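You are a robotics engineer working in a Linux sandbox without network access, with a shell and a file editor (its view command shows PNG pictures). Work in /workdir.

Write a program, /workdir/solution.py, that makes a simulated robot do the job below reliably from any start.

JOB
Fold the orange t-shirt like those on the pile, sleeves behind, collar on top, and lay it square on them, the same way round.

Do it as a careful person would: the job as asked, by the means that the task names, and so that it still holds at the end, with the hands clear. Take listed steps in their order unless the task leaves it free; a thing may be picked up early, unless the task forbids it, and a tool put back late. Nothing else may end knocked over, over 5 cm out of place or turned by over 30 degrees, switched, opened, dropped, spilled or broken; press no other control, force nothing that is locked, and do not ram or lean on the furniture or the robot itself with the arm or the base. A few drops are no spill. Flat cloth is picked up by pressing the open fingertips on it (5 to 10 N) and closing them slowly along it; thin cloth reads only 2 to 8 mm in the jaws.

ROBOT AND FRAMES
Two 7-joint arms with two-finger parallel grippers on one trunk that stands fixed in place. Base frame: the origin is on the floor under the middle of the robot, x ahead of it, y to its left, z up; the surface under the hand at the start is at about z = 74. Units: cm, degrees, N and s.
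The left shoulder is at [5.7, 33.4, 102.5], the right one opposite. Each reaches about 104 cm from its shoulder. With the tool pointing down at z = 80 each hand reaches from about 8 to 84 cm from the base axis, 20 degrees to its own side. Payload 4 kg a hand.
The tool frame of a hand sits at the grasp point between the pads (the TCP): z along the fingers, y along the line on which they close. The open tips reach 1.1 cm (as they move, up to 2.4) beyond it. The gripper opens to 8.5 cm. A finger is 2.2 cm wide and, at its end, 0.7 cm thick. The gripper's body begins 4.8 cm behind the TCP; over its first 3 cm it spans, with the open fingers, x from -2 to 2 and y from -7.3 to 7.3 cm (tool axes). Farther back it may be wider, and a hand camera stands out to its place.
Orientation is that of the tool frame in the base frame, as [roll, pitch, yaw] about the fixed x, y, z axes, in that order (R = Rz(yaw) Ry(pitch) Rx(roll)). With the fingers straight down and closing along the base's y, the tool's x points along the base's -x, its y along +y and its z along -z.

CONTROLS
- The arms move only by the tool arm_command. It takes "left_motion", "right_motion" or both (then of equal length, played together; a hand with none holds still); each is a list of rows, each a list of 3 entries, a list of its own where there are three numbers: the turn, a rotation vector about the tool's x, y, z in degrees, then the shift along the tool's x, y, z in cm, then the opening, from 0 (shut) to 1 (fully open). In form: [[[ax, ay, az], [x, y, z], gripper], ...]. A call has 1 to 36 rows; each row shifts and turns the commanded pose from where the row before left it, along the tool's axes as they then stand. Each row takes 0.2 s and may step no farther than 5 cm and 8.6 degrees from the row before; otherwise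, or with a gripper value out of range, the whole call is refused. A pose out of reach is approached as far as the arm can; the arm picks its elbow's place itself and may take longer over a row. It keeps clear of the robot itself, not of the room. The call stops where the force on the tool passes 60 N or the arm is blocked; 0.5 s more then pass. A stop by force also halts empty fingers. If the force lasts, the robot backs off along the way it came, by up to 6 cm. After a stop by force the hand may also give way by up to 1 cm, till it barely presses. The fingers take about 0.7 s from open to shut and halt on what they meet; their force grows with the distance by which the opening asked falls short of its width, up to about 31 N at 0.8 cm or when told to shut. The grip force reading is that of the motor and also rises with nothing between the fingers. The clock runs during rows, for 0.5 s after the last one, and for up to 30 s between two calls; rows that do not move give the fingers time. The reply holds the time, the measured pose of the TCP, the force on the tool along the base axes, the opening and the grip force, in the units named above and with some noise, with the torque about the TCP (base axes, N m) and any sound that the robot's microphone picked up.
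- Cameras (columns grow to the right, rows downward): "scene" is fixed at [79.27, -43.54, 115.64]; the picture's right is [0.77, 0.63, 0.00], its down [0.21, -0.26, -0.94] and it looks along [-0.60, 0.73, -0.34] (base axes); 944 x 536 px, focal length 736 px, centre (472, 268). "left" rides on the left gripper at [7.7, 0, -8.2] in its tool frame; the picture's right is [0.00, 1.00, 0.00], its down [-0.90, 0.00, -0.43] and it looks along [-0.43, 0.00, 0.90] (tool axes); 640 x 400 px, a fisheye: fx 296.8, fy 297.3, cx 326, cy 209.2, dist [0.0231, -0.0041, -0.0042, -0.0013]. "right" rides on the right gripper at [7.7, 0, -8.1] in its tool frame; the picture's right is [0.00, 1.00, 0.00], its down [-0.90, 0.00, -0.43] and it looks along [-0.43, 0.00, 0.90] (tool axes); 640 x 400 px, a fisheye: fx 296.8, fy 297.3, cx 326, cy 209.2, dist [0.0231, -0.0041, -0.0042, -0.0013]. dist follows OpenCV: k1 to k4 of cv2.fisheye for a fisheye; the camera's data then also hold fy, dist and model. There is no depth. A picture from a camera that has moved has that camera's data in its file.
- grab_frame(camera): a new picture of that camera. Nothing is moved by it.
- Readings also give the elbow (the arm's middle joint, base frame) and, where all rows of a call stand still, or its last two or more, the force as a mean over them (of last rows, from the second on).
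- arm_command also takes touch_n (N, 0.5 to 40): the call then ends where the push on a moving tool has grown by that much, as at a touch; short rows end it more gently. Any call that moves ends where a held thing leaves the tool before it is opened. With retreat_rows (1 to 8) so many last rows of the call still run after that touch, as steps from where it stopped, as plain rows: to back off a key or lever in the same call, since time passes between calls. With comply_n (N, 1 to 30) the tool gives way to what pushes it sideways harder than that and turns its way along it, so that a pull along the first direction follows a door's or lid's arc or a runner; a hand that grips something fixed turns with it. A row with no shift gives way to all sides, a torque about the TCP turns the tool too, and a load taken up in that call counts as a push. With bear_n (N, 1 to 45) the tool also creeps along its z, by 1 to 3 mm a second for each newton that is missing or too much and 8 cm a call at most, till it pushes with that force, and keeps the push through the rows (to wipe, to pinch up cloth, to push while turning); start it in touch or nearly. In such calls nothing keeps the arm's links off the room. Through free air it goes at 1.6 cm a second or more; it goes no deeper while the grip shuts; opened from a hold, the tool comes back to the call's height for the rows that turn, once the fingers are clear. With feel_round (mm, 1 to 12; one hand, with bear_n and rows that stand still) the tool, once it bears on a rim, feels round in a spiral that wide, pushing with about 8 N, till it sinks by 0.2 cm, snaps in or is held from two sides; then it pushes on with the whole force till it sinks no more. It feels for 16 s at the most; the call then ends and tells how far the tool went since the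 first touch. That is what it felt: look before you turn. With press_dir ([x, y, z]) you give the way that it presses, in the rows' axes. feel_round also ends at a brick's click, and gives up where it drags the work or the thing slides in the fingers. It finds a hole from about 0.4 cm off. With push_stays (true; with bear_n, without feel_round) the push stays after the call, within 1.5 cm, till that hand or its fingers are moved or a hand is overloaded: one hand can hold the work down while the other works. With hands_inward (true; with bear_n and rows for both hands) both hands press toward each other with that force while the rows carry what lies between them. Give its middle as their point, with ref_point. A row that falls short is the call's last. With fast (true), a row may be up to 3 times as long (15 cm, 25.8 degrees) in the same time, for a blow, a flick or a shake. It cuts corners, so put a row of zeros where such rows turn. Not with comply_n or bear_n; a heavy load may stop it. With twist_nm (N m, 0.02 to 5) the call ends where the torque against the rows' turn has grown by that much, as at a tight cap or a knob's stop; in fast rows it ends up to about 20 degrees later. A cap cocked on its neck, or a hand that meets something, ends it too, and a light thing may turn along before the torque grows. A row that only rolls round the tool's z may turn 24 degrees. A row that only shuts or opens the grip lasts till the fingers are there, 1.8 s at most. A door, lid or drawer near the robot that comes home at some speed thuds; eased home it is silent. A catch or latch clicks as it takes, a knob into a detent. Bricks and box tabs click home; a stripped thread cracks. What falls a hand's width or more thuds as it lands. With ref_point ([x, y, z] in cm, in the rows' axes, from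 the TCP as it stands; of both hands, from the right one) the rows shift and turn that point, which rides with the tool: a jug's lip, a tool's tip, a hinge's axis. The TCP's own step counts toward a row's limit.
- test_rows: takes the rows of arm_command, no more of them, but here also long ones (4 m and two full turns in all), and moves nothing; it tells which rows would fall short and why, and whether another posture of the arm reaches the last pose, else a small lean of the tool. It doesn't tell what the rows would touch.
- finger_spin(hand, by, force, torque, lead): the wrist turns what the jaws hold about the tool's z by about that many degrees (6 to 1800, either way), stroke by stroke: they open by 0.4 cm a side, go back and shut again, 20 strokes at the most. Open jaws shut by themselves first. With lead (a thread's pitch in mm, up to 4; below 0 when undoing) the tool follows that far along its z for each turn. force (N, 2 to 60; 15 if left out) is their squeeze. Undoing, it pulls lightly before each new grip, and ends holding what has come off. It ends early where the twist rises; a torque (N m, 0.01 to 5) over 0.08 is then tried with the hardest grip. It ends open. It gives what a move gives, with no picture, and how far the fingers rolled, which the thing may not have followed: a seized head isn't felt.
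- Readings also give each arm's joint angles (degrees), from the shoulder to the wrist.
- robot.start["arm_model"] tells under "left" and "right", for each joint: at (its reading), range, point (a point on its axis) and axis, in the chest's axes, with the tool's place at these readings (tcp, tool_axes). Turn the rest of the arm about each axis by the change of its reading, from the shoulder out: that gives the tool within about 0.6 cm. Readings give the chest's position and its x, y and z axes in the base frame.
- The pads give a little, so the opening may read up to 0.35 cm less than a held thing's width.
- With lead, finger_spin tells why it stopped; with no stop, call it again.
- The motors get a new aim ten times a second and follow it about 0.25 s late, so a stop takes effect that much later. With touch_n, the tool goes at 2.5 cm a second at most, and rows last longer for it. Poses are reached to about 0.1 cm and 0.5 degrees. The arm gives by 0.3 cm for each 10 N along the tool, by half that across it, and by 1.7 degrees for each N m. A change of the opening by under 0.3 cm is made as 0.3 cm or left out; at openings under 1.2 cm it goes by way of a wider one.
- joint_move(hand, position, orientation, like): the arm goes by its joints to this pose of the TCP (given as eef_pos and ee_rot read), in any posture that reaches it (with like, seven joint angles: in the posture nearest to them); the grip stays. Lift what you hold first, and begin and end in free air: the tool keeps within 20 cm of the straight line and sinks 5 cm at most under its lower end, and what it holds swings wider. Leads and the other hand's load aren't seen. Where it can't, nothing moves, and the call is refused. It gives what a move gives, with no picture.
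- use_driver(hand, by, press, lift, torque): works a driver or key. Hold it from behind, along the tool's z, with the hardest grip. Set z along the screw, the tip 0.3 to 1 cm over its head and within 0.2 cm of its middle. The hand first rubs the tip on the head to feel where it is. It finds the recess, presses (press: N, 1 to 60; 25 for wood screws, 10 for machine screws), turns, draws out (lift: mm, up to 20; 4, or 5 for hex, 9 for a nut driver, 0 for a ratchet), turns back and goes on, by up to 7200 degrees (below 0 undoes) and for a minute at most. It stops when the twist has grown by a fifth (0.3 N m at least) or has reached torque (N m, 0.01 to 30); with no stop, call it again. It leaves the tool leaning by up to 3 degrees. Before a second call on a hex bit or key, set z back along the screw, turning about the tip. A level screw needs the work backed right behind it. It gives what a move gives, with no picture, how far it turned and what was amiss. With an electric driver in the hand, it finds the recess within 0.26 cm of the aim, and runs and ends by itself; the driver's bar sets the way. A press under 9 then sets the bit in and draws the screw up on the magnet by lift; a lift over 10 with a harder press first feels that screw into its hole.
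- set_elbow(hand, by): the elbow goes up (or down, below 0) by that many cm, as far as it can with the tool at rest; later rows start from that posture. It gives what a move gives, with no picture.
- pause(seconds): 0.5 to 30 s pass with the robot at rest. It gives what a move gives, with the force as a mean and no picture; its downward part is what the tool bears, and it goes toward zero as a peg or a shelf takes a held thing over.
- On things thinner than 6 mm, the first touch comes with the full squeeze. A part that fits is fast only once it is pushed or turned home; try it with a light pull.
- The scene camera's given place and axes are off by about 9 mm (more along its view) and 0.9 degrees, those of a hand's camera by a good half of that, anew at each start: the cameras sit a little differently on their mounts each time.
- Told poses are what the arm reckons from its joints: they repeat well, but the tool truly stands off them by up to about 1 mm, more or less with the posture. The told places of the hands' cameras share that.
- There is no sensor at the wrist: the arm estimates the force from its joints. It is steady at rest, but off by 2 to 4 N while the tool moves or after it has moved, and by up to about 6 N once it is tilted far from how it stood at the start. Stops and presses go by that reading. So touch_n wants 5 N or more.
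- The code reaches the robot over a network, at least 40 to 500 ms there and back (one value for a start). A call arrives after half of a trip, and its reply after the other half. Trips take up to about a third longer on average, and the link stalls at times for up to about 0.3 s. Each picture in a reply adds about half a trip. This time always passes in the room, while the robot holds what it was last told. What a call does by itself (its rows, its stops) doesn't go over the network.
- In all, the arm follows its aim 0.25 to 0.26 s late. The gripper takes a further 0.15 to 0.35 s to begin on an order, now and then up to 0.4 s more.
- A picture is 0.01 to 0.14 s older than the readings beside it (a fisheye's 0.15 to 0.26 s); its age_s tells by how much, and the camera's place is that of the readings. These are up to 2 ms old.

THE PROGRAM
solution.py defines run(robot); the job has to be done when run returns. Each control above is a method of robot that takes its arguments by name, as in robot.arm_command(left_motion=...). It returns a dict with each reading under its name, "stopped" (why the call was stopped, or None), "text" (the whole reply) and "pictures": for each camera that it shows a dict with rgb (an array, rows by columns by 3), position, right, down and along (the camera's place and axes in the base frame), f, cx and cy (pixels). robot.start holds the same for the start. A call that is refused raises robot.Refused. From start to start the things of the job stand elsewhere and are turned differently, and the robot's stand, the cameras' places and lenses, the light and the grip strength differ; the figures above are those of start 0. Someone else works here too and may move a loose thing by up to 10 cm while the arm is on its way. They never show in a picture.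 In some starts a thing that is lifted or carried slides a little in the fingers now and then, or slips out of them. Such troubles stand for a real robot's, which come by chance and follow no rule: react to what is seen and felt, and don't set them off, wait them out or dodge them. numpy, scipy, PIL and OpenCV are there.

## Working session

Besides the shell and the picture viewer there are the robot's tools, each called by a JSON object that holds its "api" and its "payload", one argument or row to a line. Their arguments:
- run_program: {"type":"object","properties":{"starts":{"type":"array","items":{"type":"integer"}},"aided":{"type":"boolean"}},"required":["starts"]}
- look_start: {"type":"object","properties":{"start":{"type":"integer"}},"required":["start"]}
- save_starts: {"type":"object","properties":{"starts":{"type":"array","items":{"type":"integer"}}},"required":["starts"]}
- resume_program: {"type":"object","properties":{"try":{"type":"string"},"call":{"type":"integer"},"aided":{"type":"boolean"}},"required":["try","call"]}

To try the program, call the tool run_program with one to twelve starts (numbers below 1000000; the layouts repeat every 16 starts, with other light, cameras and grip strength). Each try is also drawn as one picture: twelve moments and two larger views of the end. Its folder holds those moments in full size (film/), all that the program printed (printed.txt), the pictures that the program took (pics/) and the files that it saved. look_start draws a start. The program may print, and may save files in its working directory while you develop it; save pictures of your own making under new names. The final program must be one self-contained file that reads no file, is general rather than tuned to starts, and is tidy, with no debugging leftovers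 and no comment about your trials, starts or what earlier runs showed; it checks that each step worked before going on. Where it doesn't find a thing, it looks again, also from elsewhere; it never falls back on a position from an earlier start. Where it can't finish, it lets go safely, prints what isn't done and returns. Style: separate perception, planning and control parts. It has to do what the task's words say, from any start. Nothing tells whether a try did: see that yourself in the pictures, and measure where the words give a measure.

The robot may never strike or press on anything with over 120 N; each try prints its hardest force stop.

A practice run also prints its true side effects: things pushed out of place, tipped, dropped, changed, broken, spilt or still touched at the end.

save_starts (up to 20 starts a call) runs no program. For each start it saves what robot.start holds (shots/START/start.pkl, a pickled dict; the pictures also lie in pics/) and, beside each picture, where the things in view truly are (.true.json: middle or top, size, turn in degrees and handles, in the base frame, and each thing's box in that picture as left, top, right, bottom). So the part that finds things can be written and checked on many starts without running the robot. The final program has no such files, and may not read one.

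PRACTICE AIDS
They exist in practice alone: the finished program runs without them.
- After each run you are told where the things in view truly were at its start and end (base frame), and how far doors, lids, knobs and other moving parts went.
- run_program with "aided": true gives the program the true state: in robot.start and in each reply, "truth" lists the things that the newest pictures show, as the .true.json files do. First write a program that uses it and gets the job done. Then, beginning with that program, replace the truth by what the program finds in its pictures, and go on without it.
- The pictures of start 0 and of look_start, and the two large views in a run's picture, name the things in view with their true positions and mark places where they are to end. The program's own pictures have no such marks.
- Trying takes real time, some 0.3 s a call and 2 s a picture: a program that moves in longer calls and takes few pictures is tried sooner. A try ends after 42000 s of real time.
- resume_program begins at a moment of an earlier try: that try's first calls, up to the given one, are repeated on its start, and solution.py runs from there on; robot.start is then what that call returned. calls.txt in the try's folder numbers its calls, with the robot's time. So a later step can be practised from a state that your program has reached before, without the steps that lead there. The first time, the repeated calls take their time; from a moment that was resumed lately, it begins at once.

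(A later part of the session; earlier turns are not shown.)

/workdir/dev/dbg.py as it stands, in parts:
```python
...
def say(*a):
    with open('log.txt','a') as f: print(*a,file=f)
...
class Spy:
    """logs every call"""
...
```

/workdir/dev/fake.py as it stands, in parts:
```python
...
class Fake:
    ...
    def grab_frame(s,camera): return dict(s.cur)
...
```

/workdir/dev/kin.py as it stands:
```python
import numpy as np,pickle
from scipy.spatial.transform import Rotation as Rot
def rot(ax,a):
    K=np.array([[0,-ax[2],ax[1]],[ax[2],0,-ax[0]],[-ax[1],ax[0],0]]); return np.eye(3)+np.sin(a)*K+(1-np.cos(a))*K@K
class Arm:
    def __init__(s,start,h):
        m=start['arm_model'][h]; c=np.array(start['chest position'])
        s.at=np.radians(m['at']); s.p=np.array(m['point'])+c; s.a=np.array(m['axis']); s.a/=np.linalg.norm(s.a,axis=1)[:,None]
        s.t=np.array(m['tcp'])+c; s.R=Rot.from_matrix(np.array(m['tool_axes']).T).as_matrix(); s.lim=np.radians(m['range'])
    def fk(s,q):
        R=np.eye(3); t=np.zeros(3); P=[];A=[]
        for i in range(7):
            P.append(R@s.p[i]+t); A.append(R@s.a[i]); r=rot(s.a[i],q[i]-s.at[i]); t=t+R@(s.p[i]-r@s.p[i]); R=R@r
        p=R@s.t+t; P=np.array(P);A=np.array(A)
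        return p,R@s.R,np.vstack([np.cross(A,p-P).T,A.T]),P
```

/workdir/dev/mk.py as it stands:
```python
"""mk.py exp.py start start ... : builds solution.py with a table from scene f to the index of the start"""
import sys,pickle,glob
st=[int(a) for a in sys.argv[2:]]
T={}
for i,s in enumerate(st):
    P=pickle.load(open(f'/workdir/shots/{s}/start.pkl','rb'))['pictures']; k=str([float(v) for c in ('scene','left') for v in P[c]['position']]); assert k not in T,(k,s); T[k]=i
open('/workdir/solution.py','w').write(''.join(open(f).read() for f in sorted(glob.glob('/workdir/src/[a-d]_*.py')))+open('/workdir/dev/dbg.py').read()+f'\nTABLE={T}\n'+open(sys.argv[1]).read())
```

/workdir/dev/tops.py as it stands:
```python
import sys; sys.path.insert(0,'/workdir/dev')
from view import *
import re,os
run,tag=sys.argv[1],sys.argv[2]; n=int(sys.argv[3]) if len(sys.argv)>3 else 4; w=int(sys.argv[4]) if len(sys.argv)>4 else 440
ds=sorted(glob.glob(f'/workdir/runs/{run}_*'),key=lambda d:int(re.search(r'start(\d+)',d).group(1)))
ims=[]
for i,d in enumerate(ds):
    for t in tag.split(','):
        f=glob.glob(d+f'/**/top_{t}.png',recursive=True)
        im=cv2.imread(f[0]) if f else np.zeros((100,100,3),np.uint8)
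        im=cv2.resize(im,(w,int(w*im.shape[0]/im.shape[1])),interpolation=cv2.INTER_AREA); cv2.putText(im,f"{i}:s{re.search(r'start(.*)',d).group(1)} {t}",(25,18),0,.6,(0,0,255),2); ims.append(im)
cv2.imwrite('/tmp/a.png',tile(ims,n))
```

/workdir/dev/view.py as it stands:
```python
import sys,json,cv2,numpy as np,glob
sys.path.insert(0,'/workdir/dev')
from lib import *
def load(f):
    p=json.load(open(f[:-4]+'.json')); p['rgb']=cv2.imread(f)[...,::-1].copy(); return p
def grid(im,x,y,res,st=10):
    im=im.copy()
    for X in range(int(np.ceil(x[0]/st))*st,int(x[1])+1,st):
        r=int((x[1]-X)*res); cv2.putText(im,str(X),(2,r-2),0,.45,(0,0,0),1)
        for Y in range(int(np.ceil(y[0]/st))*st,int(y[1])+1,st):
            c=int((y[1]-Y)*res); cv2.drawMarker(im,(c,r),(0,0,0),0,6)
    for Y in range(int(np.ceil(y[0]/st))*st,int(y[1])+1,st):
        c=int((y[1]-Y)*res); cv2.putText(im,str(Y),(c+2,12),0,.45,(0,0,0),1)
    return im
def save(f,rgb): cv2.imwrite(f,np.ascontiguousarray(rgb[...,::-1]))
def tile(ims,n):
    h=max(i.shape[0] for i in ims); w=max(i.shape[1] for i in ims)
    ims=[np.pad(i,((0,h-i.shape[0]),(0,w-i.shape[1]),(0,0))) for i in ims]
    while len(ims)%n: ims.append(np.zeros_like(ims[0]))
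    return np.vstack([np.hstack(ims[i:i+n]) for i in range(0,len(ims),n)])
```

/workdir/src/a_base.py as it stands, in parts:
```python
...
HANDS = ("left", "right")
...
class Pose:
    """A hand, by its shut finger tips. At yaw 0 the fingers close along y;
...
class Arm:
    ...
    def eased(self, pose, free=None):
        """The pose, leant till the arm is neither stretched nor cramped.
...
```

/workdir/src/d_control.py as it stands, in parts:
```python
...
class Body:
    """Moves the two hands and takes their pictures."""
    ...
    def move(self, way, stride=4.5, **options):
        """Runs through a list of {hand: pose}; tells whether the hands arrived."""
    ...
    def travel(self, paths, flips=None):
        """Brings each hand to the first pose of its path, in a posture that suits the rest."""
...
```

View /workdir/runs/010_start9/film.png

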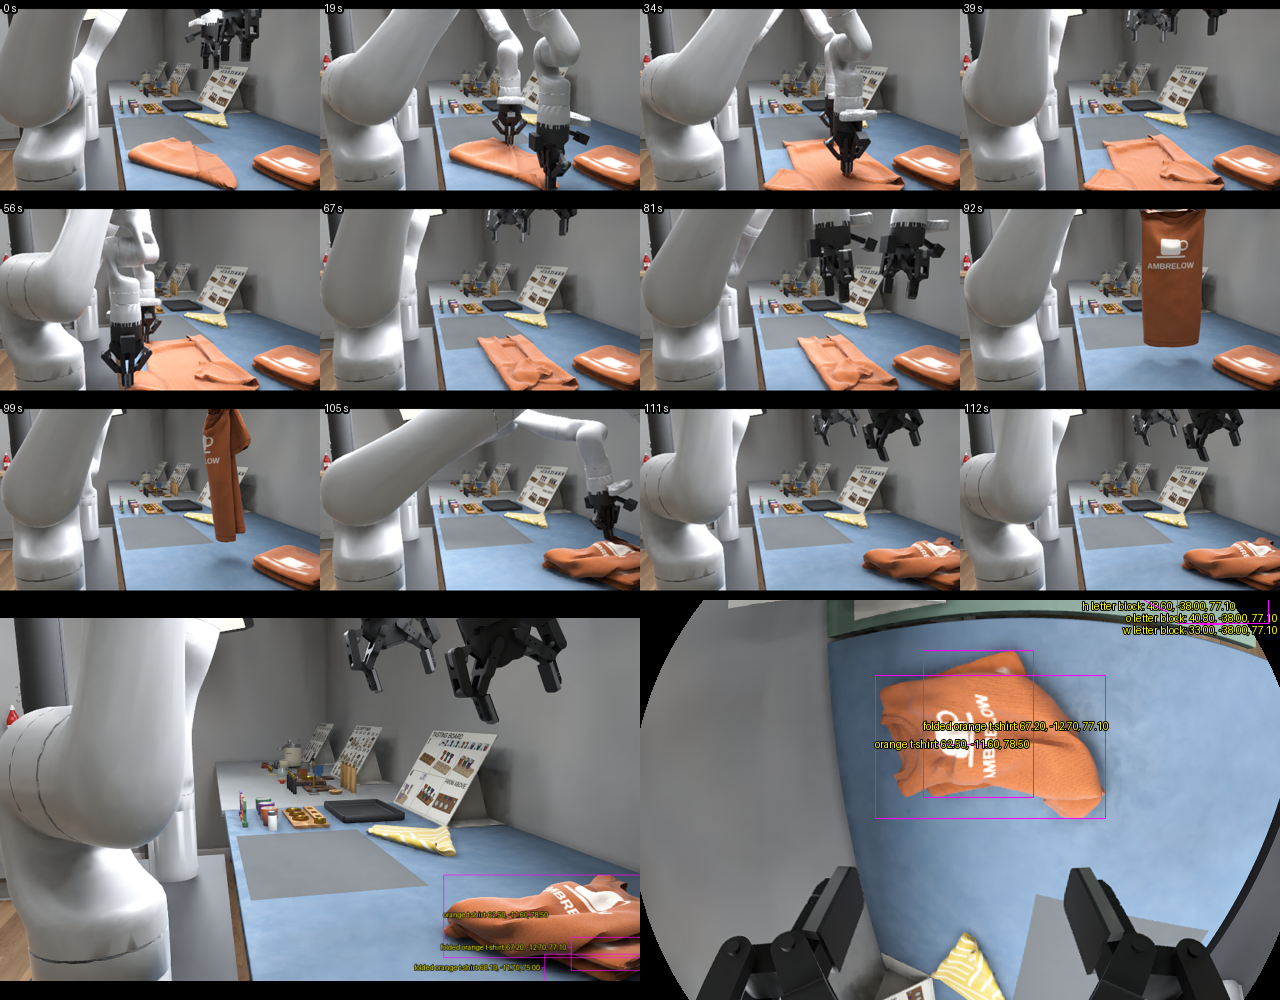

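```bash
cd /workdir; python3 - <<'E'
import cv2,numpy as np,glob
rows=[]
for s in (4,6,7):
    fs=sorted(glob.glob(f'runs/010_start{s}/pics/0[23]*_right.png'))[-3:-0][:3]
    ims=[cv2.resize(cv2.imread(f),(480,300)) for f in sorted(glob.glob(f'runs/010_start{s}/pics/0[23]*_right.png'))[1:4]]
    ims.append(cv2.resize(cv2.imread(f'runs/010_start{s}/top_d.png'),(300,300)))
    rows.append(np.hstack(ims))
cv2.imwrite('/tmp/a.png',np.vstack(rows))
E
python3 dev/tops.py 010 a 6 320; cp /tmp/a.png /tmp/b.png; python3 - <<'E'
import cv2,numpy as np,glob
rows=[]
for s in (4,6,7):
    ims=[cv2.resize(cv2.imread(f),(480,300)) for f in sorted(glob.glob(f'/workdir/runs/010_start{s}/pics/0[23]*_right.png'))[1:4]]
    ims.append(cv2.resize(cv2.imread(f'/workdir/runs/010_start{s}/top_d.png'),(480,300)))
    rows.append(np.hstack(ims))
cv2.imwrite('/tmp/a.png',np.vstack(rows+[cv2.imread('/tmp/b.png')]))
E
```

```text
Traceback (most recent call last):
  File "<stdin>", line 7, in <module>
ValueError: all the input array dimensions except for the concatenation axis must match exactly, but along dimension 1, the array at index 0 has size 480 and the array at index 3 has size 1920
```

View /tmp/a.png

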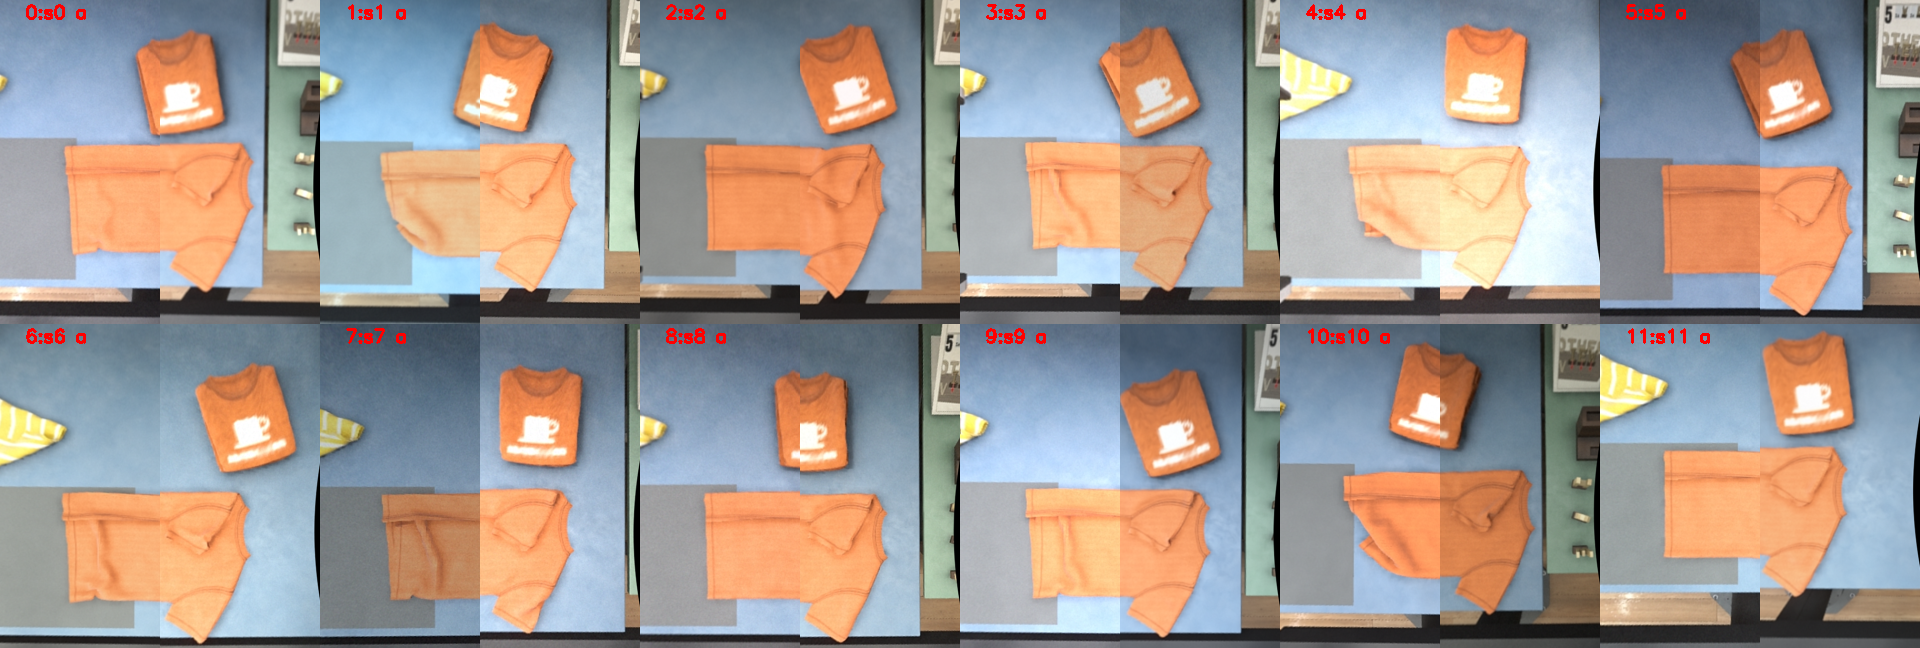

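```bash
cd /workdir; ls runs/010_start4/pics/*.png | tr '\n' ' '; python3 - <<'E'
import cv2,numpy as np,glob
rows=[]
for s in (4,6,7):
    fs=sorted(glob.glob(f'/workdir/runs/010_start{s}/pics/*_right.png'))[-4:-1]
    ims=[cv2.resize(cv2.imread(f),(480,300)) for f in fs]
    ims.append(cv2.resize(cv2.imread(f'/workdir/runs/010_start{s}/top_d.png'),(300,300)))
    rows.append(np.hstack(ims))
cv2.imwrite('/tmp/a.png',np.vstack(rows))
E
```

```text
runs/010_start4/pics/000_left.png runs/010_start4/pics/000_right.png runs/010_start4/pics/000_scene.png runs/010_start4/pics/011_right.png runs/010_start4/pics/017_left.png runs/010_start4/pics/018_right.png runs/010_start4/pics/029_left.png runs/010_start4/pics/030_right.png runs/010_start4/pics/041_scene.png runs/010_start4/pics/042_right.png runs/010_start4/pics/045_scene.png runs/010_start4/pics/046_right.png runs/010_start4/pics/048_scene.png runs/010_start4/pics/049_right.png runs/010_start4/pics/051_scene.png runs/010_start4/pics/055_right.png runs/010_start4/pics/056_left.png runs/010_start4/pics/057_scene.png 
```

View /tmp/a.png

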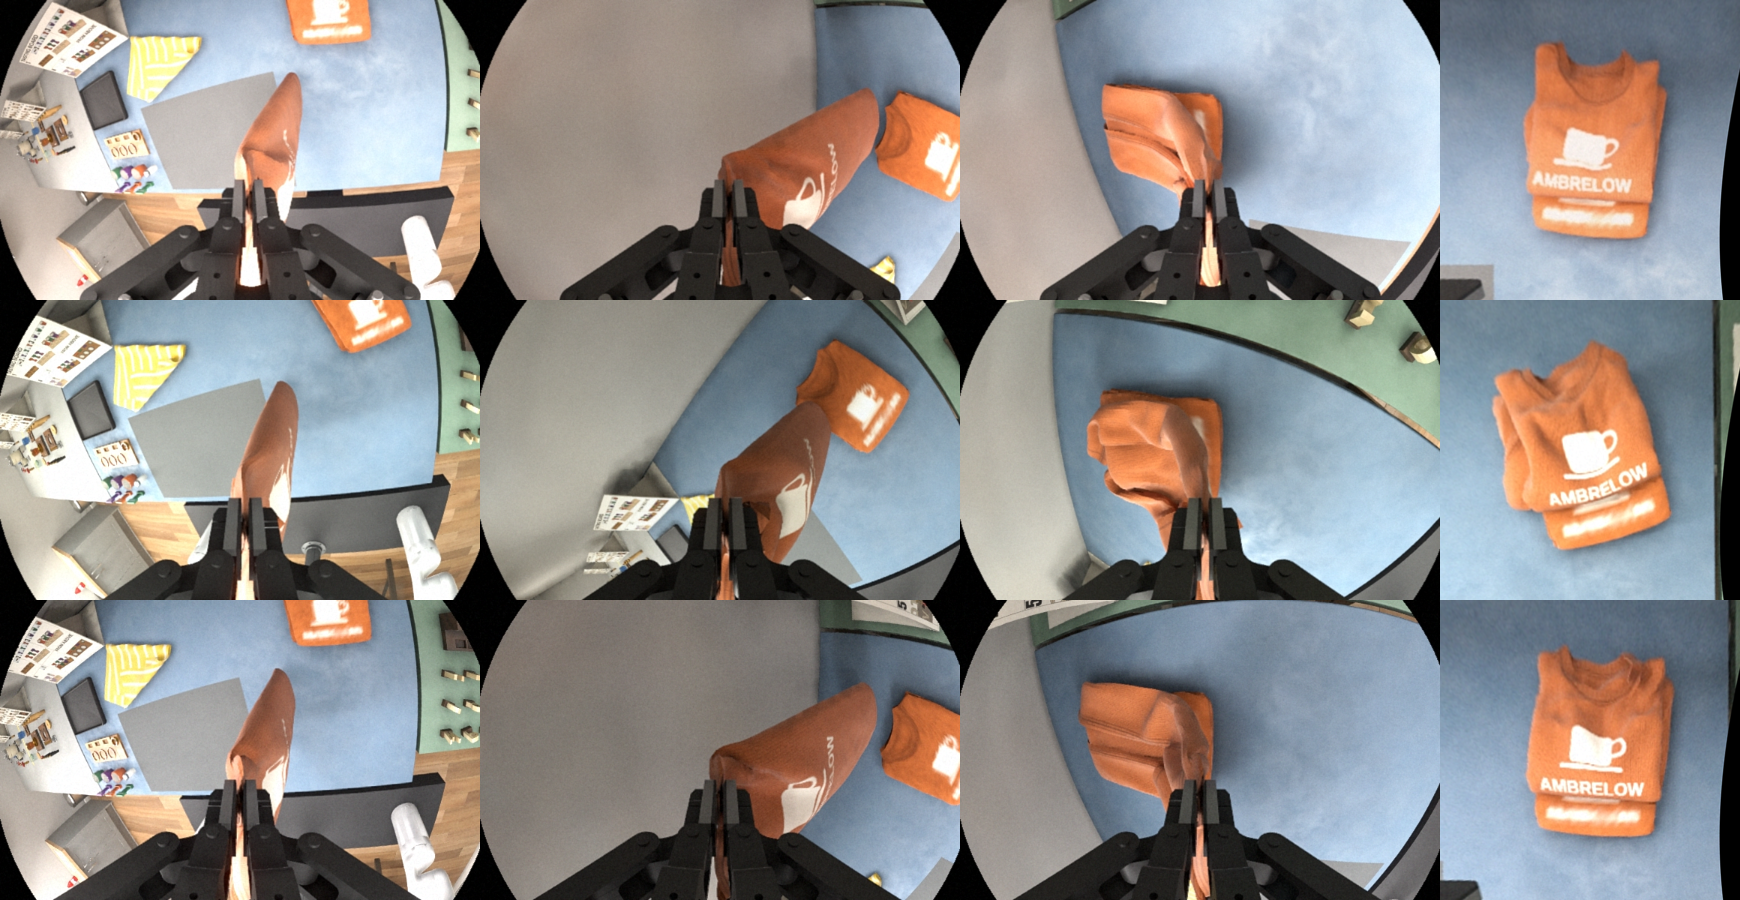

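```bash
cd /workdir; cat > dev/e9.py <<'E'
TZ=74.
def P_(xy,h,yaw,g=0,lean=(0,0)): return Pose(np.array(xy,float),TZ+h,yaw,g,np.array(lean,float))
def run(robot):
    try: run2(robot)
    except Exception as e:
        import traceback; say(traceback.format_exc())
def run2(robot):
    R=Spy(robot); b=Body(R); A=b.arms; sg=dict(left=1,right=-1)
    shot=lambda c:R.grab_frame(camera=c)['pictures'][c]
    W=[{h:A[h].eased(P_((x,y*s+dy),z,yaw*s,1,(lx,ly*s))) for h,s in sg.items()} for x,y,dy,z,yaw,lx,ly in
       ((38,20,0,30,90,0,-18),(58,12,-6,26,180,22,0),(40,16,-3,33,270,0,0))]
    b.travel({h:[w[h] for w in W] for h in HANDS},dict(left=(0,),right=(0,)))
    for w in W:
        b.move([w,w,w]); shot('left'); shot('right')
    say(R.truth)
    for yy in (0,):
        w=dict(left=P_((52,22),30,0,1,(75,0)),right=P_((52,-22),30,0,1,(75,0)))
        b.travel({h:[P_((42,22*sg[h]),25,30*sg[h],1,(10,0))] for h in HANDS},dict(left=(0,),right=(0,)))
        b.move([w,w,w]); shot('left'); shot('right')
E
python3 dev/mk.py dev/e9.py 0 && python3 dev/fake.py 0 5 6 10 11 && cat /tmp/fake/log.txt | tail -3 | cut -c1-200
```

```text
0 call 8 left {'q4': (151.6, [50.0, 22.0, 105.0])}
0 call 8 right {'q4': (151.6, [50.0, -22.0, 105.0])}
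5 call 8 left {'q4': (151.6, [50.0, 22.0, 105.0])}
5 call 8 right {'q4': (151.6, [50.0, -22.0, 105.0])}
6 call 8 left {'q4': (151.6, [50.0, 22.0, 105.0])}
6 call 8 right {'q4': (151.6, [50.0, -22.0, 105.0])}
10 call 8 left {'q4': (151.6, [50.0, 22.0, 105.0])}
10 call 8 right {'q4': (151.5, [50.0, -22.0, 105.0])}
11 call 8 left {'q4': (151.6, [50.0, 22.0, 105.0])}
11 call 8 right {'q4': (151.6, [50.0, -22.0, 105.0])}
{'shirt': {'name': 'orange t-shirt', 'centre': [35.7, -12.6, 74.9], 'corners': [[21.3, -11.4, 76.3], [44.3, -35.0, 74.2], [51.1, -13.3, 74.2], [40.0, 4.3, 75.0]], 'top_z': 77.5, 'own_corners': [[38.5,
{'shirt': {'name': 'orange t-shirt', 'centre': [38.0, 7.5, 74.9], 'corners': [[23.6, 9.2, 76.3], [45.7, -15.2, 74.2], [53.3, 6.1, 74.2], [42.9, 24.2, 75.0]], 'top_z': 77.5, 'own_corners': [[40.8, 9.1,
{'shirt': {'name': 'orange t-shirt', 'centre': [43.4, -9.7, 74.9], 'corners': [[29.1, -7.2, 76.3], [49.8, -32.8, 74.2], [58.6, -11.9, 74.2], [49.2, 6.7, 75.0]], 'top_z': 77.5, 'own_corners': [[46.3, -
```

{"api": "run_program", "payload": {
  "starts": [4,5,6,10,13],
  "aided": true
}}

```text
start 4: the program ran to its end; ended at 52 s after 16 calls; force stops 0; side effects: none; picture: runs/011_start4/film.png
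truly, at the start (base frame, cm): orange t-shirt middle [39.0, -11.9, 74.9], its own corners (two of the hem, then the upper outer ends) [[41.7, -10.1, 74.8], [48.9, -1.9, 75.5], [48.4, -33.8, 74.1], [48.6, -4.6, 74.8]], the middle of its top edge [51.1, -8.1, 74.2], 46% lying open; o letter block middle [45.8, -48.0, 77.1], turned -109.0 degrees; h letter block middle [53.6, -48.0, 77.1], turned -99.0 degrees; w letter block middle [38.0, -48.0, 77.1], turned -88.0 degrees; folded orange t-shirt middle [74.1, -11.5, 77.1], turned -95.0 degrees; folded orange t-shirt middle [75.1, -11.6, 75.0], turned -98.0 degrees; r letter block middle [45.8, -55.5, 77.1], turned 83.0 degrees; e letter block middle [53.6, -55.5, 77.1], turned -95.0 degrees; p letter block middle [38.0, -55.5, 77.1], turned -75.0 degrees; yellow bar towel middle [70.6, 40.1, 74.4], its own corners [[65.9, 58.7, 74.1], [73.0, 45.1, 74.3], [72.6, 32.0, 74.3], [65.7, 52.0, 74.2]], 44% lying open; r letter block middle [45.8, -63.0, 77.1], turned -82.0 degrees
truly, at the end (base frame, cm): orange t-shirt middle [39.0, -11.9, 74.9], its own corners (two of the hem, then the upper outer ends) [[41.7, -10.1, 74.8], [48.9, -1.9, 75.5], [48.4, -33.8, 74.1], [48.6, -4.6, 74.8]], the middle of its top edge [51.1, -8.1, 74.2], 46% lying open; h letter block middle [53.6, -48.0, 77.1], turned -99.0 degrees; folded orange t-shirt middle [74.1, -11.5, 77.1], turned -95.0 degrees; folded orange t-shirt middle [75.1, -11.6, 75.0], turned -98.0 degrees; yellow bar towel middle [70.6, 40.1, 74.4], its own corners [[65.9, 58.7, 74.1], [73.0, 45.1, 74.3], [72.6, 32.0, 74.3], [65.7, 52.0, 74.2]], 44% lying open; e letter block middle [53.6, -55.5, 77.1], turned -95.0 degrees

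start 5: the program ran to its end; ended at 55 s after 16 calls; force stops 0; side effects: none; picture: runs/011_start5/film.png
truly, at the start (base frame, cm): orange t-shirt middle [33.8, 8.5, 74.9], its own corners (two of the hem, then the upper outer ends) [[36.5, 10.2, 74.9], [43.7, 18.5, 75.5], [43.2, -13.4, 74.1], [43.4, 15.8, 74.8]], the middle of its top edge [46.0, 12.3, 74.2], 46% lying open; folded orange t-shirt middle [71.0, -0.3, 77.1], turned -68.0 degrees; h letter block middle [48.6, -28.0, 77.1], turned -99.0 degrees; folded orange t-shirt middle [71.8, 0.5, 75.0], turned -71.0 degrees; o letter block middle [40.8, -28.0, 77.1], turned -109.0 degrees; e letter block middle [48.6, -35.5, 77.1], turned -95.0 degrees; w letter block middle [33.0, -28.0, 77.1], turned -88.0 degrees; r letter block middle [40.8, -35.5, 77.1], turned 83.0 degrees; yellow bar towel middle [65.6, 60.0, 74.4], its own corners [[60.9, 78.7, 74.1], [68.0, 65.0, 74.3], [67.6, 51.9, 74.3], [60.7, 72.0, 74.2]], 44% lying open; p letter block middle [33.0, -35.5, 77.1], turned -75.0 degrees; e letter block middle [48.6, -43.0, 77.1], turned -83.0 degrees; stepped sign base middle [59.0, -43.0, 78.1], turned -90.0 degrees; r letter block middle [40.8, -43.0, 77.1], turned -82.0 degrees
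truly, at the end (base frame, cm): orange t-shirt middle [33.8, 8.5, 74.9], its own corners (two of the hem, then the upper outer ends) [[36.5, 10.2, 74.9], [43.7, 18.5, 75.5], [43.2, -13.4, 74.1], [43.4, 15.8, 74.8]], the middle of its top edge [46.0, 12.3, 74.2], 46% lying open; h letter block middle [48.6, -28.0, 77.1], turned -99.0 degrees; o letter block middle [40.8, -28.0, 77.1], turned -109.0 degrees; e letter block middle [48.6, -35.5, 77.1], turned -95.0 degrees; r letter block middle [40.8, -35.5, 77.1], turned 83.0 degrees; w letter block middle [33.0, -28.0, 77.1], turned -88.0 degrees; p letter block middle [33.0, -35.5, 77.1], turned -75.0 degrees; e letter block middle [48.6, -43.0, 77.1], turned -83.0 degrees; r letter block middle [40.8, -43.0, 77.1], turned -82.0 degrees; stepped sign base middle [59.0, -43.0, 78.1], turned -90.0 degrees; e letter block middle [33.0, -43.0, 77.1], turned 95.0 degrees; t letter block middle [48.6, -50.5, 77.1], turned -92.0 degrees; folded orange t-shirt middle [71.0, -0.3, 77.1], turned -68.0 degrees; folded orange t-shirt middle [71.8, 0.5, 75.0], turned -71.0 degrees; leaflet middle [80.9, -43.0, 87.3], turned -90.0 degrees

start 6: the program ran to its end; ended at 62 s after 16 calls; force stops 0; side effects: none; picture: runs/011_start6/film.png
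truly, at the start (base frame, cm): orange t-shirt middle [35.7, -12.6, 74.9], its own corners (two of the hem, then the upper outer ends) [[38.5, -10.8, 74.8], [45.6, -2.5, 75.5], [45.4, -34.4, 74.1], [45.3, -5.2, 74.8]], the middle of its top edge [47.8, -8.7, 74.2], 46% lying open; h letter block middle [48.6, -48.0, 77.1], turned -99.0 degrees; o letter block middle [40.8, -48.0, 77.1], turned -109.0 degrees; e letter block middle [48.6, -55.5, 77.1], turned -95.0 degrees; r letter block middle [40.8, -55.5, 77.1], turned 83.0 degrees; w letter block middle [33.0, -48.0, 77.1], turned -88.0 degrees; p letter block middle [33.0, -55.5, 77.1], turned -75.0 degrees; e letter block middle [48.6, -63.0, 77.1], turned -83.0 degrees; r letter block middle [40.8, -63.0, 77.1], turned -82.0 degrees; stepped sign base middle [59.0, -63.0, 78.1], turned -90.0 degrees; e letter block middle [33.0, -63.0, 77.1], turned 96.0 degrees; t letter block middle [48.6, -70.5, 77.1], turned -92.0 degrees; folded orange t-shirt middle [68.3, -21.0, 77.1], turned -74.0 degrees; folded orange t-shirt middle [69.2, -19.8, 75.0], turned -76.0 degrees; leaflet middle [80.9, -63.0, 87.3], turned -90.0 degrees
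truly, at the end (base frame, cm): orange t-shirt middle [35.7, -12.6, 74.9], its own corners (two of the hem, then the upper outer ends) [[38.5, -10.8, 74.8], [45.6, -2.5, 75.5], [45.4, -34.4, 74.1], [45.3, -5.2, 74.8]], the middle of its top edge [47.8, -8.7, 74.2], 46% lying open; folded orange t-shirt middle [68.3, -21.0, 77.1], turned -74.0 degrees; folded orange t-shirt middle [69.2, -19.8, 75.0], turned -76.0 degrees; h letter block middle [48.6, -48.0, 77.1], turned -99.0 degrees; o letter block middle [40.8, -48.0, 77.1], turned -109.0 degrees; yellow bar towel middle [65.6, 40.1, 74.4], its own corners [[60.9, 58.7, 74.1], [68.0, 45.1, 74.3], [67.6, 32.0, 74.3], [60.7, 52.0, 74.2]], 44% lying open; w letter block middle [33.0, -48.0, 77.1], turned -88.0 degrees; e letter block middle [48.6, -55.5, 77.1], turned -95.0 degrees; r letter block middle [40.8, -55.5, 77.1], turned 83.0 degrees

start 10: the program ran to its end; ended at 60 s after 16 calls; force stops 0; side effects: none; picture: runs/011_start10/film.png
truly, at the start (base frame, cm): orange t-shirt middle [38.0, 7.5, 74.9], its own corners (two of the hem, then the upper outer ends) [[40.8, 9.1, 74.8], [48.2, 17.2, 75.5], [46.8, -14.7, 74.1], [47.9, 14.5, 74.8]], the middle of its top edge [50.3, 10.9, 74.2], 46% lying open; h letter block middle [53.6, -28.0, 77.1], turned -99.0 degrees; o letter block middle [45.8, -28.0, 77.1], turned -109.0 degrees; w letter block middle [38.0, -28.0, 77.1], turned -88.0 degrees; e letter block middle [53.6, -35.5, 77.1], turned -95.0 degrees; folded orange t-shirt middle [74.1, 6.1, 77.1], turned -104.0 degrees; r letter block middle [45.8, -35.5, 77.1], turned 83.0 degrees; folded orange t-shirt middle [75.1, 6.1, 75.0], turned -106.0 degrees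; p letter block middle [38.0, -35.5, 77.1], turned -75.0 degrees; yellow bar towel middle [70.6, 60.0, 74.4], its own corners [[65.9, 78.7, 74.1], [73.0, 65.0, 74.3], [72.6, 51.9, 74.3], [65.7, 72.0, 74.2]], 44% lying open; e letter block middle [53.6, -43.0, 77.1], turned -83.0 degrees; r letter block middle [45.8, -43.0, 77.1], turned -82.0 degrees; stepped sign base middle [64.0, -43.0, 78.1], turned -90.0 degrees; e letter block middle [38.0, -43.0, 77.1], turned 95.0 degrees
truly, at the end (base frame, cm): orange t-shirt middle [38.0, 7.5, 74.9], its own corners (two of the hem, then the upper outer ends) [[40.8, 9.1, 74.8], [48.2, 17.2, 75.5], [46.8, -14.7, 74.1], [47.9, 14.5, 74.8]], the middle of its top edge [50.3, 10.9, 74.2], 46% lying open; o letter block middle [45.8, -28.0, 77.1], turned -109.0 degrees; h letter block middle [53.6, -28.0, 77.1], turned -99.0 degrees; w letter block middle [38.0, -28.0, 77.1], turned -88.0 degrees; r letter block middle [45.8, -35.5, 77.1], turned 83.0 degrees; e letter block middle [53.6, -35.5, 77.1], turned -95.0 degrees; p letter block middle [38.0, -35.5, 77.1], turned -75.0 degrees; r letter block middle [45.8, -43.0, 77.1], turned -82.0 degrees; e letter block middle [53.6, -43.0, 77.1], turned -83.0 degrees; e letter block middle [38.0, -43.0, 77.1], turned 95.0 degrees; stepped sign base middle [64.0, -43.0, 78.1], turned -90.0 degrees; t letter block middle [53.6, -50.5, 77.1], turned -92.0 degrees; folded orange t-shirt middle [74.1, 6.1, 77.1], turned -104.0 degrees; folded orange t-shirt middle [75.1, 6.1, 75.0], turned -106.0 degrees

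start 13: the program ran to its end; ended at 45 s after 16 calls; force stops 0; side effects: none; picture: runs/011_start13/film.png
truly, at the start (base frame, cm): orange t-shirt middle [45.3, -2.8, 74.9], its own corners (two of the hem, then the upper outer ends) [[48.2, -1.4, 74.8], [56.3, 5.9, 75.6], [52.0, -25.7, 74.1], [55.7, 3.3, 74.8]], the middle of its top edge [57.8, -0.5, 74.2], 46% lying open; w letter block middle [43.0, -38.0, 77.1], turned -88.0 degrees; o letter block middle [50.8, -38.0, 77.1], turned -109.0 degrees; h letter block middle [58.6, -38.0, 77.1], turned -99.0 degrees; p letter block middle [43.0, -45.5, 77.1], turned -75.0 degrees; r letter block middle [50.8, -45.5, 77.1], turned 83.0 degrees; e letter block middle [58.6, -45.5, 77.1], turned -95.0 degrees
truly, at the end (base frame, cm): orange t-shirt middle [45.3, -2.8, 74.9], its own corners (two of the hem, then the upper outer ends) [[48.2, -1.4, 74.8], [56.3, 5.9, 75.6], [52.0, -25.7, 74.1], [55.7, 3.3, 74.8]], the middle of its top edge [57.8, -0.5, 74.2], 46% lying open; o letter block middle [50.8, -38.0, 77.1], turned -109.0 degrees; h letter block middle [58.6, -38.0, 77.1], turned -99.0 degrees; r letter block middle [50.8, -45.5, 77.1], turned 83.0 degrees; e letter block middle [58.6, -45.5, 77.1], turned -95.0 degrees; folded orange t-shirt middle [76.4, -12.3, 77.1], turned -67.0 degrees; r letter block middle [50.8, -53.0, 77.1], turned -82.0 degrees; folded orange t-shirt middle [77.2, -11.6, 75.0], turned -70.0 degrees; e letter block middle [58.6, -53.0, 77.1], turned -83.0 degrees
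```

```bash
cd /workdir; ls; ls src dev runs | head -150; cat src/a_base.py
```

```text
dev
pics
runs
shots
solution.py
src
start0
dev:
dbg.py
e1.py
e2.py
e3.py
e4.py
e5.py
e6.py
e7.py
e8.py
e9.py
fake.py
kin.py
lib.py
lib2.py
mk.py
sheet.py
tops.py
view.py

runs:
002_start1
003_start0
004_start3
005_start3
005_start4
005_start7
007_start100
007_start116
007_start132
007_start148
007_start164
007_start180
007_start20
007_start36
007_start4
007_start52
007_start68
007_start84
008_start0
008_start1
008_start10
008_start11
008_start2
008_start3
008_start4
008_start5
008_start6
008_start7
008_start8
008_start9
009_start0
009_start1
009_start2
009_start3
010_start0
010_start1
010_start10
010_start11
010_start2
010_start3
010_start4
010_start5
010_start6
010_start7
010_start8
010_start9
011_start10
011_start13
011_start4
011_start5
011_start6

src:
a_base.py
d_control.py
"""Folds a loose T-shirt like those on the pile and lays it on them.

Lengths are in cm and angles in degrees, in the base frame. The file has four
parts: geometry, perception, planning and control; run() at the end joins them.
"""
from dataclasses import dataclass, field, replace
from itertools import product

import cv2
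import numpy as np
from scipy import ndimage, optimize
from scipy.spatial.transform import Rotation

HANDS = ("left", "right")
TIP = 2.4                   # the shut finger tips lie this far beyond the TCP
FULL_OPENING = 8.5


class Trouble(Exception):
    """A step did not work out."""


# ---------------------------------------------------------------- geometry

def heading(angle):
    return np.array([np.cos(np.radians(angle)), np.sin(np.radians(angle))])


def bearing(vector):
    return float(np.degrees(np.arctan2(vector[1], vector[0])))


def left_of(vector):
    return np.array([-vector[1], vector[0]])


def unit(vector):
    return np.asarray(vector, float) / max(np.linalg.norm(vector), 1e-9)


def wrapped(angle, around=0.0):
    return (angle - around + 180) % 360 - 180 + around


def turn_matrix(vector):
    """The rotation matrix of a rotation vector in radians."""
    return cv2.Rodrigues(np.asarray(vector, float))[0]


def turn_vector(matrix):
    return Rotation.from_matrix(matrix).as_rotvec()


@dataclass(frozen=True)
class Frame:
    """A place and direction on the table; a runs to its right, b ahead."""
    origin: np.ndarray
    angle: float

    @property
    def ahead(self):
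        return heading(self.angle)

    @property
    def right(self):
        return -left_of(self.ahead)

    def at(self, a, b):
        return self.origin + np.multiply.outer(a, self.right) + np.multiply.outer(b, self.ahead)

    def local(self, points):
        return (np.asarray(points) - self.origin) @ np.array([self.right, self.ahead]).T


@dataclass(frozen=True)
class Pose:
    """A hand, by its shut finger tips. At yaw 0 the fingers close along y;
    lean is the way that they point off the vertical, its length the angle."""
    xy: np.ndarray
    z: float
    yaw: float
    grip: float = 0.0
    lean: np.ndarray = field(default_factory=lambda: np.zeros(2))

    @property
    def axes(self):
        lean = turn_matrix(np.radians([self.lean[1], -self.lean[0], 0]))
        return lean @ turn_matrix([0, 0, np.radians(self.yaw)]) @ np.diag([-1.0, 1.0, -1.0])

    @property
    def tip(self):
        return np.array([*self.xy, self.z])

    @property
    def tcp(self):
        return self.tip - TIP * self.axes[:, 2]

    def shifted(self, by=(0, 0), up=0.0, **changes):
        return replace(self, xy=self.xy + np.asarray(by), z=self.z + up, **changes)

    def toward(self, other, share):
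        return Pose(*(mine + (theirs - mine) * share
                      for mine, theirs in zip(vars(self).values(), vars(other).values())))

    @staticmethod
    def from_reading(reading, hand, near_yaw=0.0, grip=1.0):
        axes = Rotation.from_euler("xyz", reading[hand + "_ee_rot"], degrees=True).as_matrix()
        lean = np.degrees(np.arccos(np.clip(-axes[2, 2], -1, 1))) * unit(axes[:2, 2])
        upright = turn_matrix(np.radians([lean[1], -lean[0], 0])).T @ axes
        tip = np.array(reading[hand + "_eef_pos"]) + TIP * axes[:, 2]
        return Pose(tip[:2], tip[2], wrapped(bearing(-upright[:, 0]), near_yaw), grip, lean)


def steps_between(start, goal, stride):
    """How many rows it takes from one pose to the next."""
    turn = np.hypot(goal.yaw - start.yaw, np.linalg.norm(goal.lean - start.lean))
    return max(1, int(np.ceil(max(np.linalg.norm(goal.tcp - start.tcp) / stride, turn / 7.5))))


class Arm:
    """The kinematics of one arm, from the model that the robot gives."""

    def __init__(self, start, hand):
        model, chest = start["arm_model"][hand], np.array(start["chest position"])
        self.rest = np.radians(model["at"])
        self.limits = np.radians(model["range"])
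        self.points = np.array(model["point"]) + chest
        self.joint_axes = np.array([unit(axis) for axis in model["axis"]])
        self.tcp = np.array(model["tcp"]) + chest
        self.tool = Rotation.from_matrix(np.array(model["tool_axes"]).T).as_matrix()
        self.shoulder = np.array([*self.points[0, :2], self.points[1, 2]])
        self.upper = np.linalg.norm(self.points[3] - self.points[1])
        self.fore = np.linalg.norm(self.points[5] - self.points[3])
        self.hand = np.linalg.norm(self.tcp - self.points[5]) + TIP

    def forward(self, joints):
        """The TCP, the tool's axes and the Jacobian (metres and radians)."""
        turn, shift, points, axes = np.eye(3), np.zeros(3), [], []
        for point, axis, angle in zip(self.points, self.joint_axes, joints - self.rest):
            points.append(turn @ point + shift)
            axes.append(turn @ axis)
            own = turn_matrix(axis * angle)
            shift = shift + turn @ (point - own @ point)
            turn = turn @ own
        tcp = turn @ self.tcp + shift
        linear = np.cross(axes, tcp - np.array(points)) / 100
        return tcp, turn @ self.tool, np.hstack([linear, axes]).T

    def solve(self, joints, pose, swivel=None):
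        """Joints for a pose: by the least change, as the robot follows rows,
        or else with the upper arm rolled to swivel."""
        goal, axes = pose.tcp, pose.axes
        for _ in range(8 if swivel is None else 60):
            tcp, tool, jacobian = self.forward(joints)
            miss = np.r_[(goal - tcp) / 100, turn_vector(axes @ tool.T)]
            if swivel is not None:
                jacobian = np.vstack([jacobian, np.eye(7)[2]])
                miss = np.r_[miss, np.radians(swivel) - joints[2]]
            if np.abs(miss).max() < 1e-3:
                break
            change = jacobian.T @ np.linalg.solve(jacobian @ jacobian.T + 1e-4 * np.eye(len(miss)), miss)
            joints = joints + change * min(1.0, 0.2 / np.abs(change).max())
        return joints

    def posture(self, pose, swivel):
        """An elbow-up posture for a pose."""
        azimuth = np.radians(bearing(pose.xy - self.shoulder[:2])) * self.joint_axes[0, 2]
        joints = np.array([azimuth, *np.radians([30, 0, 85, 0, 65, 0])])
        tool = self.forward(joints)[1]
        joints[6] = turn_vector(pose.axes @ tool.T) @ self.forward(joints)[2][3:, 6]
        joints = self.solve(joints, pose, swivel)
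        return np.radians(wrapped(np.degrees(joints)))

    def slack(self, joints):
        """How far the joints are from their ends; the rolling ones count less."""
        room = np.minimum(joints - self.limits[:, 0], self.limits[:, 1] - joints)
        return float(np.degrees(room * [0.15, 1, 0.15, 2, 0.3, 1.5, 0.5]).min())

    def eased(self, pose, free=None):
        """The pose, leant till the arm is neither stretched nor cramped.
        It leans mainly along the direction free."""
        outward = unit(pose.xy - self.shoulder[:2])
        way = outward
        if free is not None:
            across = left_of(free)
            way = unit(free * (free @ outward) + 0.3 * across * (across @ outward))
        sense = 0
        for _ in range(90):
            wrist = pose.tip - self.hand * pose.axes[:, 2] - self.shoulder
            span = np.linalg.norm(wrist)
            cosine = (span ** 2 + self.fore ** 2 - self.upper ** 2) / (2 * span * self.fore)
            slope = np.arcsin(wrist[2] / span) - np.arccos(np.clip(cosine, -1, 1))
            forearm = np.r_[unit(wrist[:2]) * np.cos(slope), np.sin(slope)]
            bend = np.degrees(np.arccos(forearm @ pose.axes[:, 2]))
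            need = 1 if span > self.upper + self.fore - 3.3 or bend > 102 else -1 if span < 27 else 0
            if need == 0 or need == -sense:
                break
            sense = need
            pose = replace(pose, lean=pose.lean + need * way)
        return pose
```

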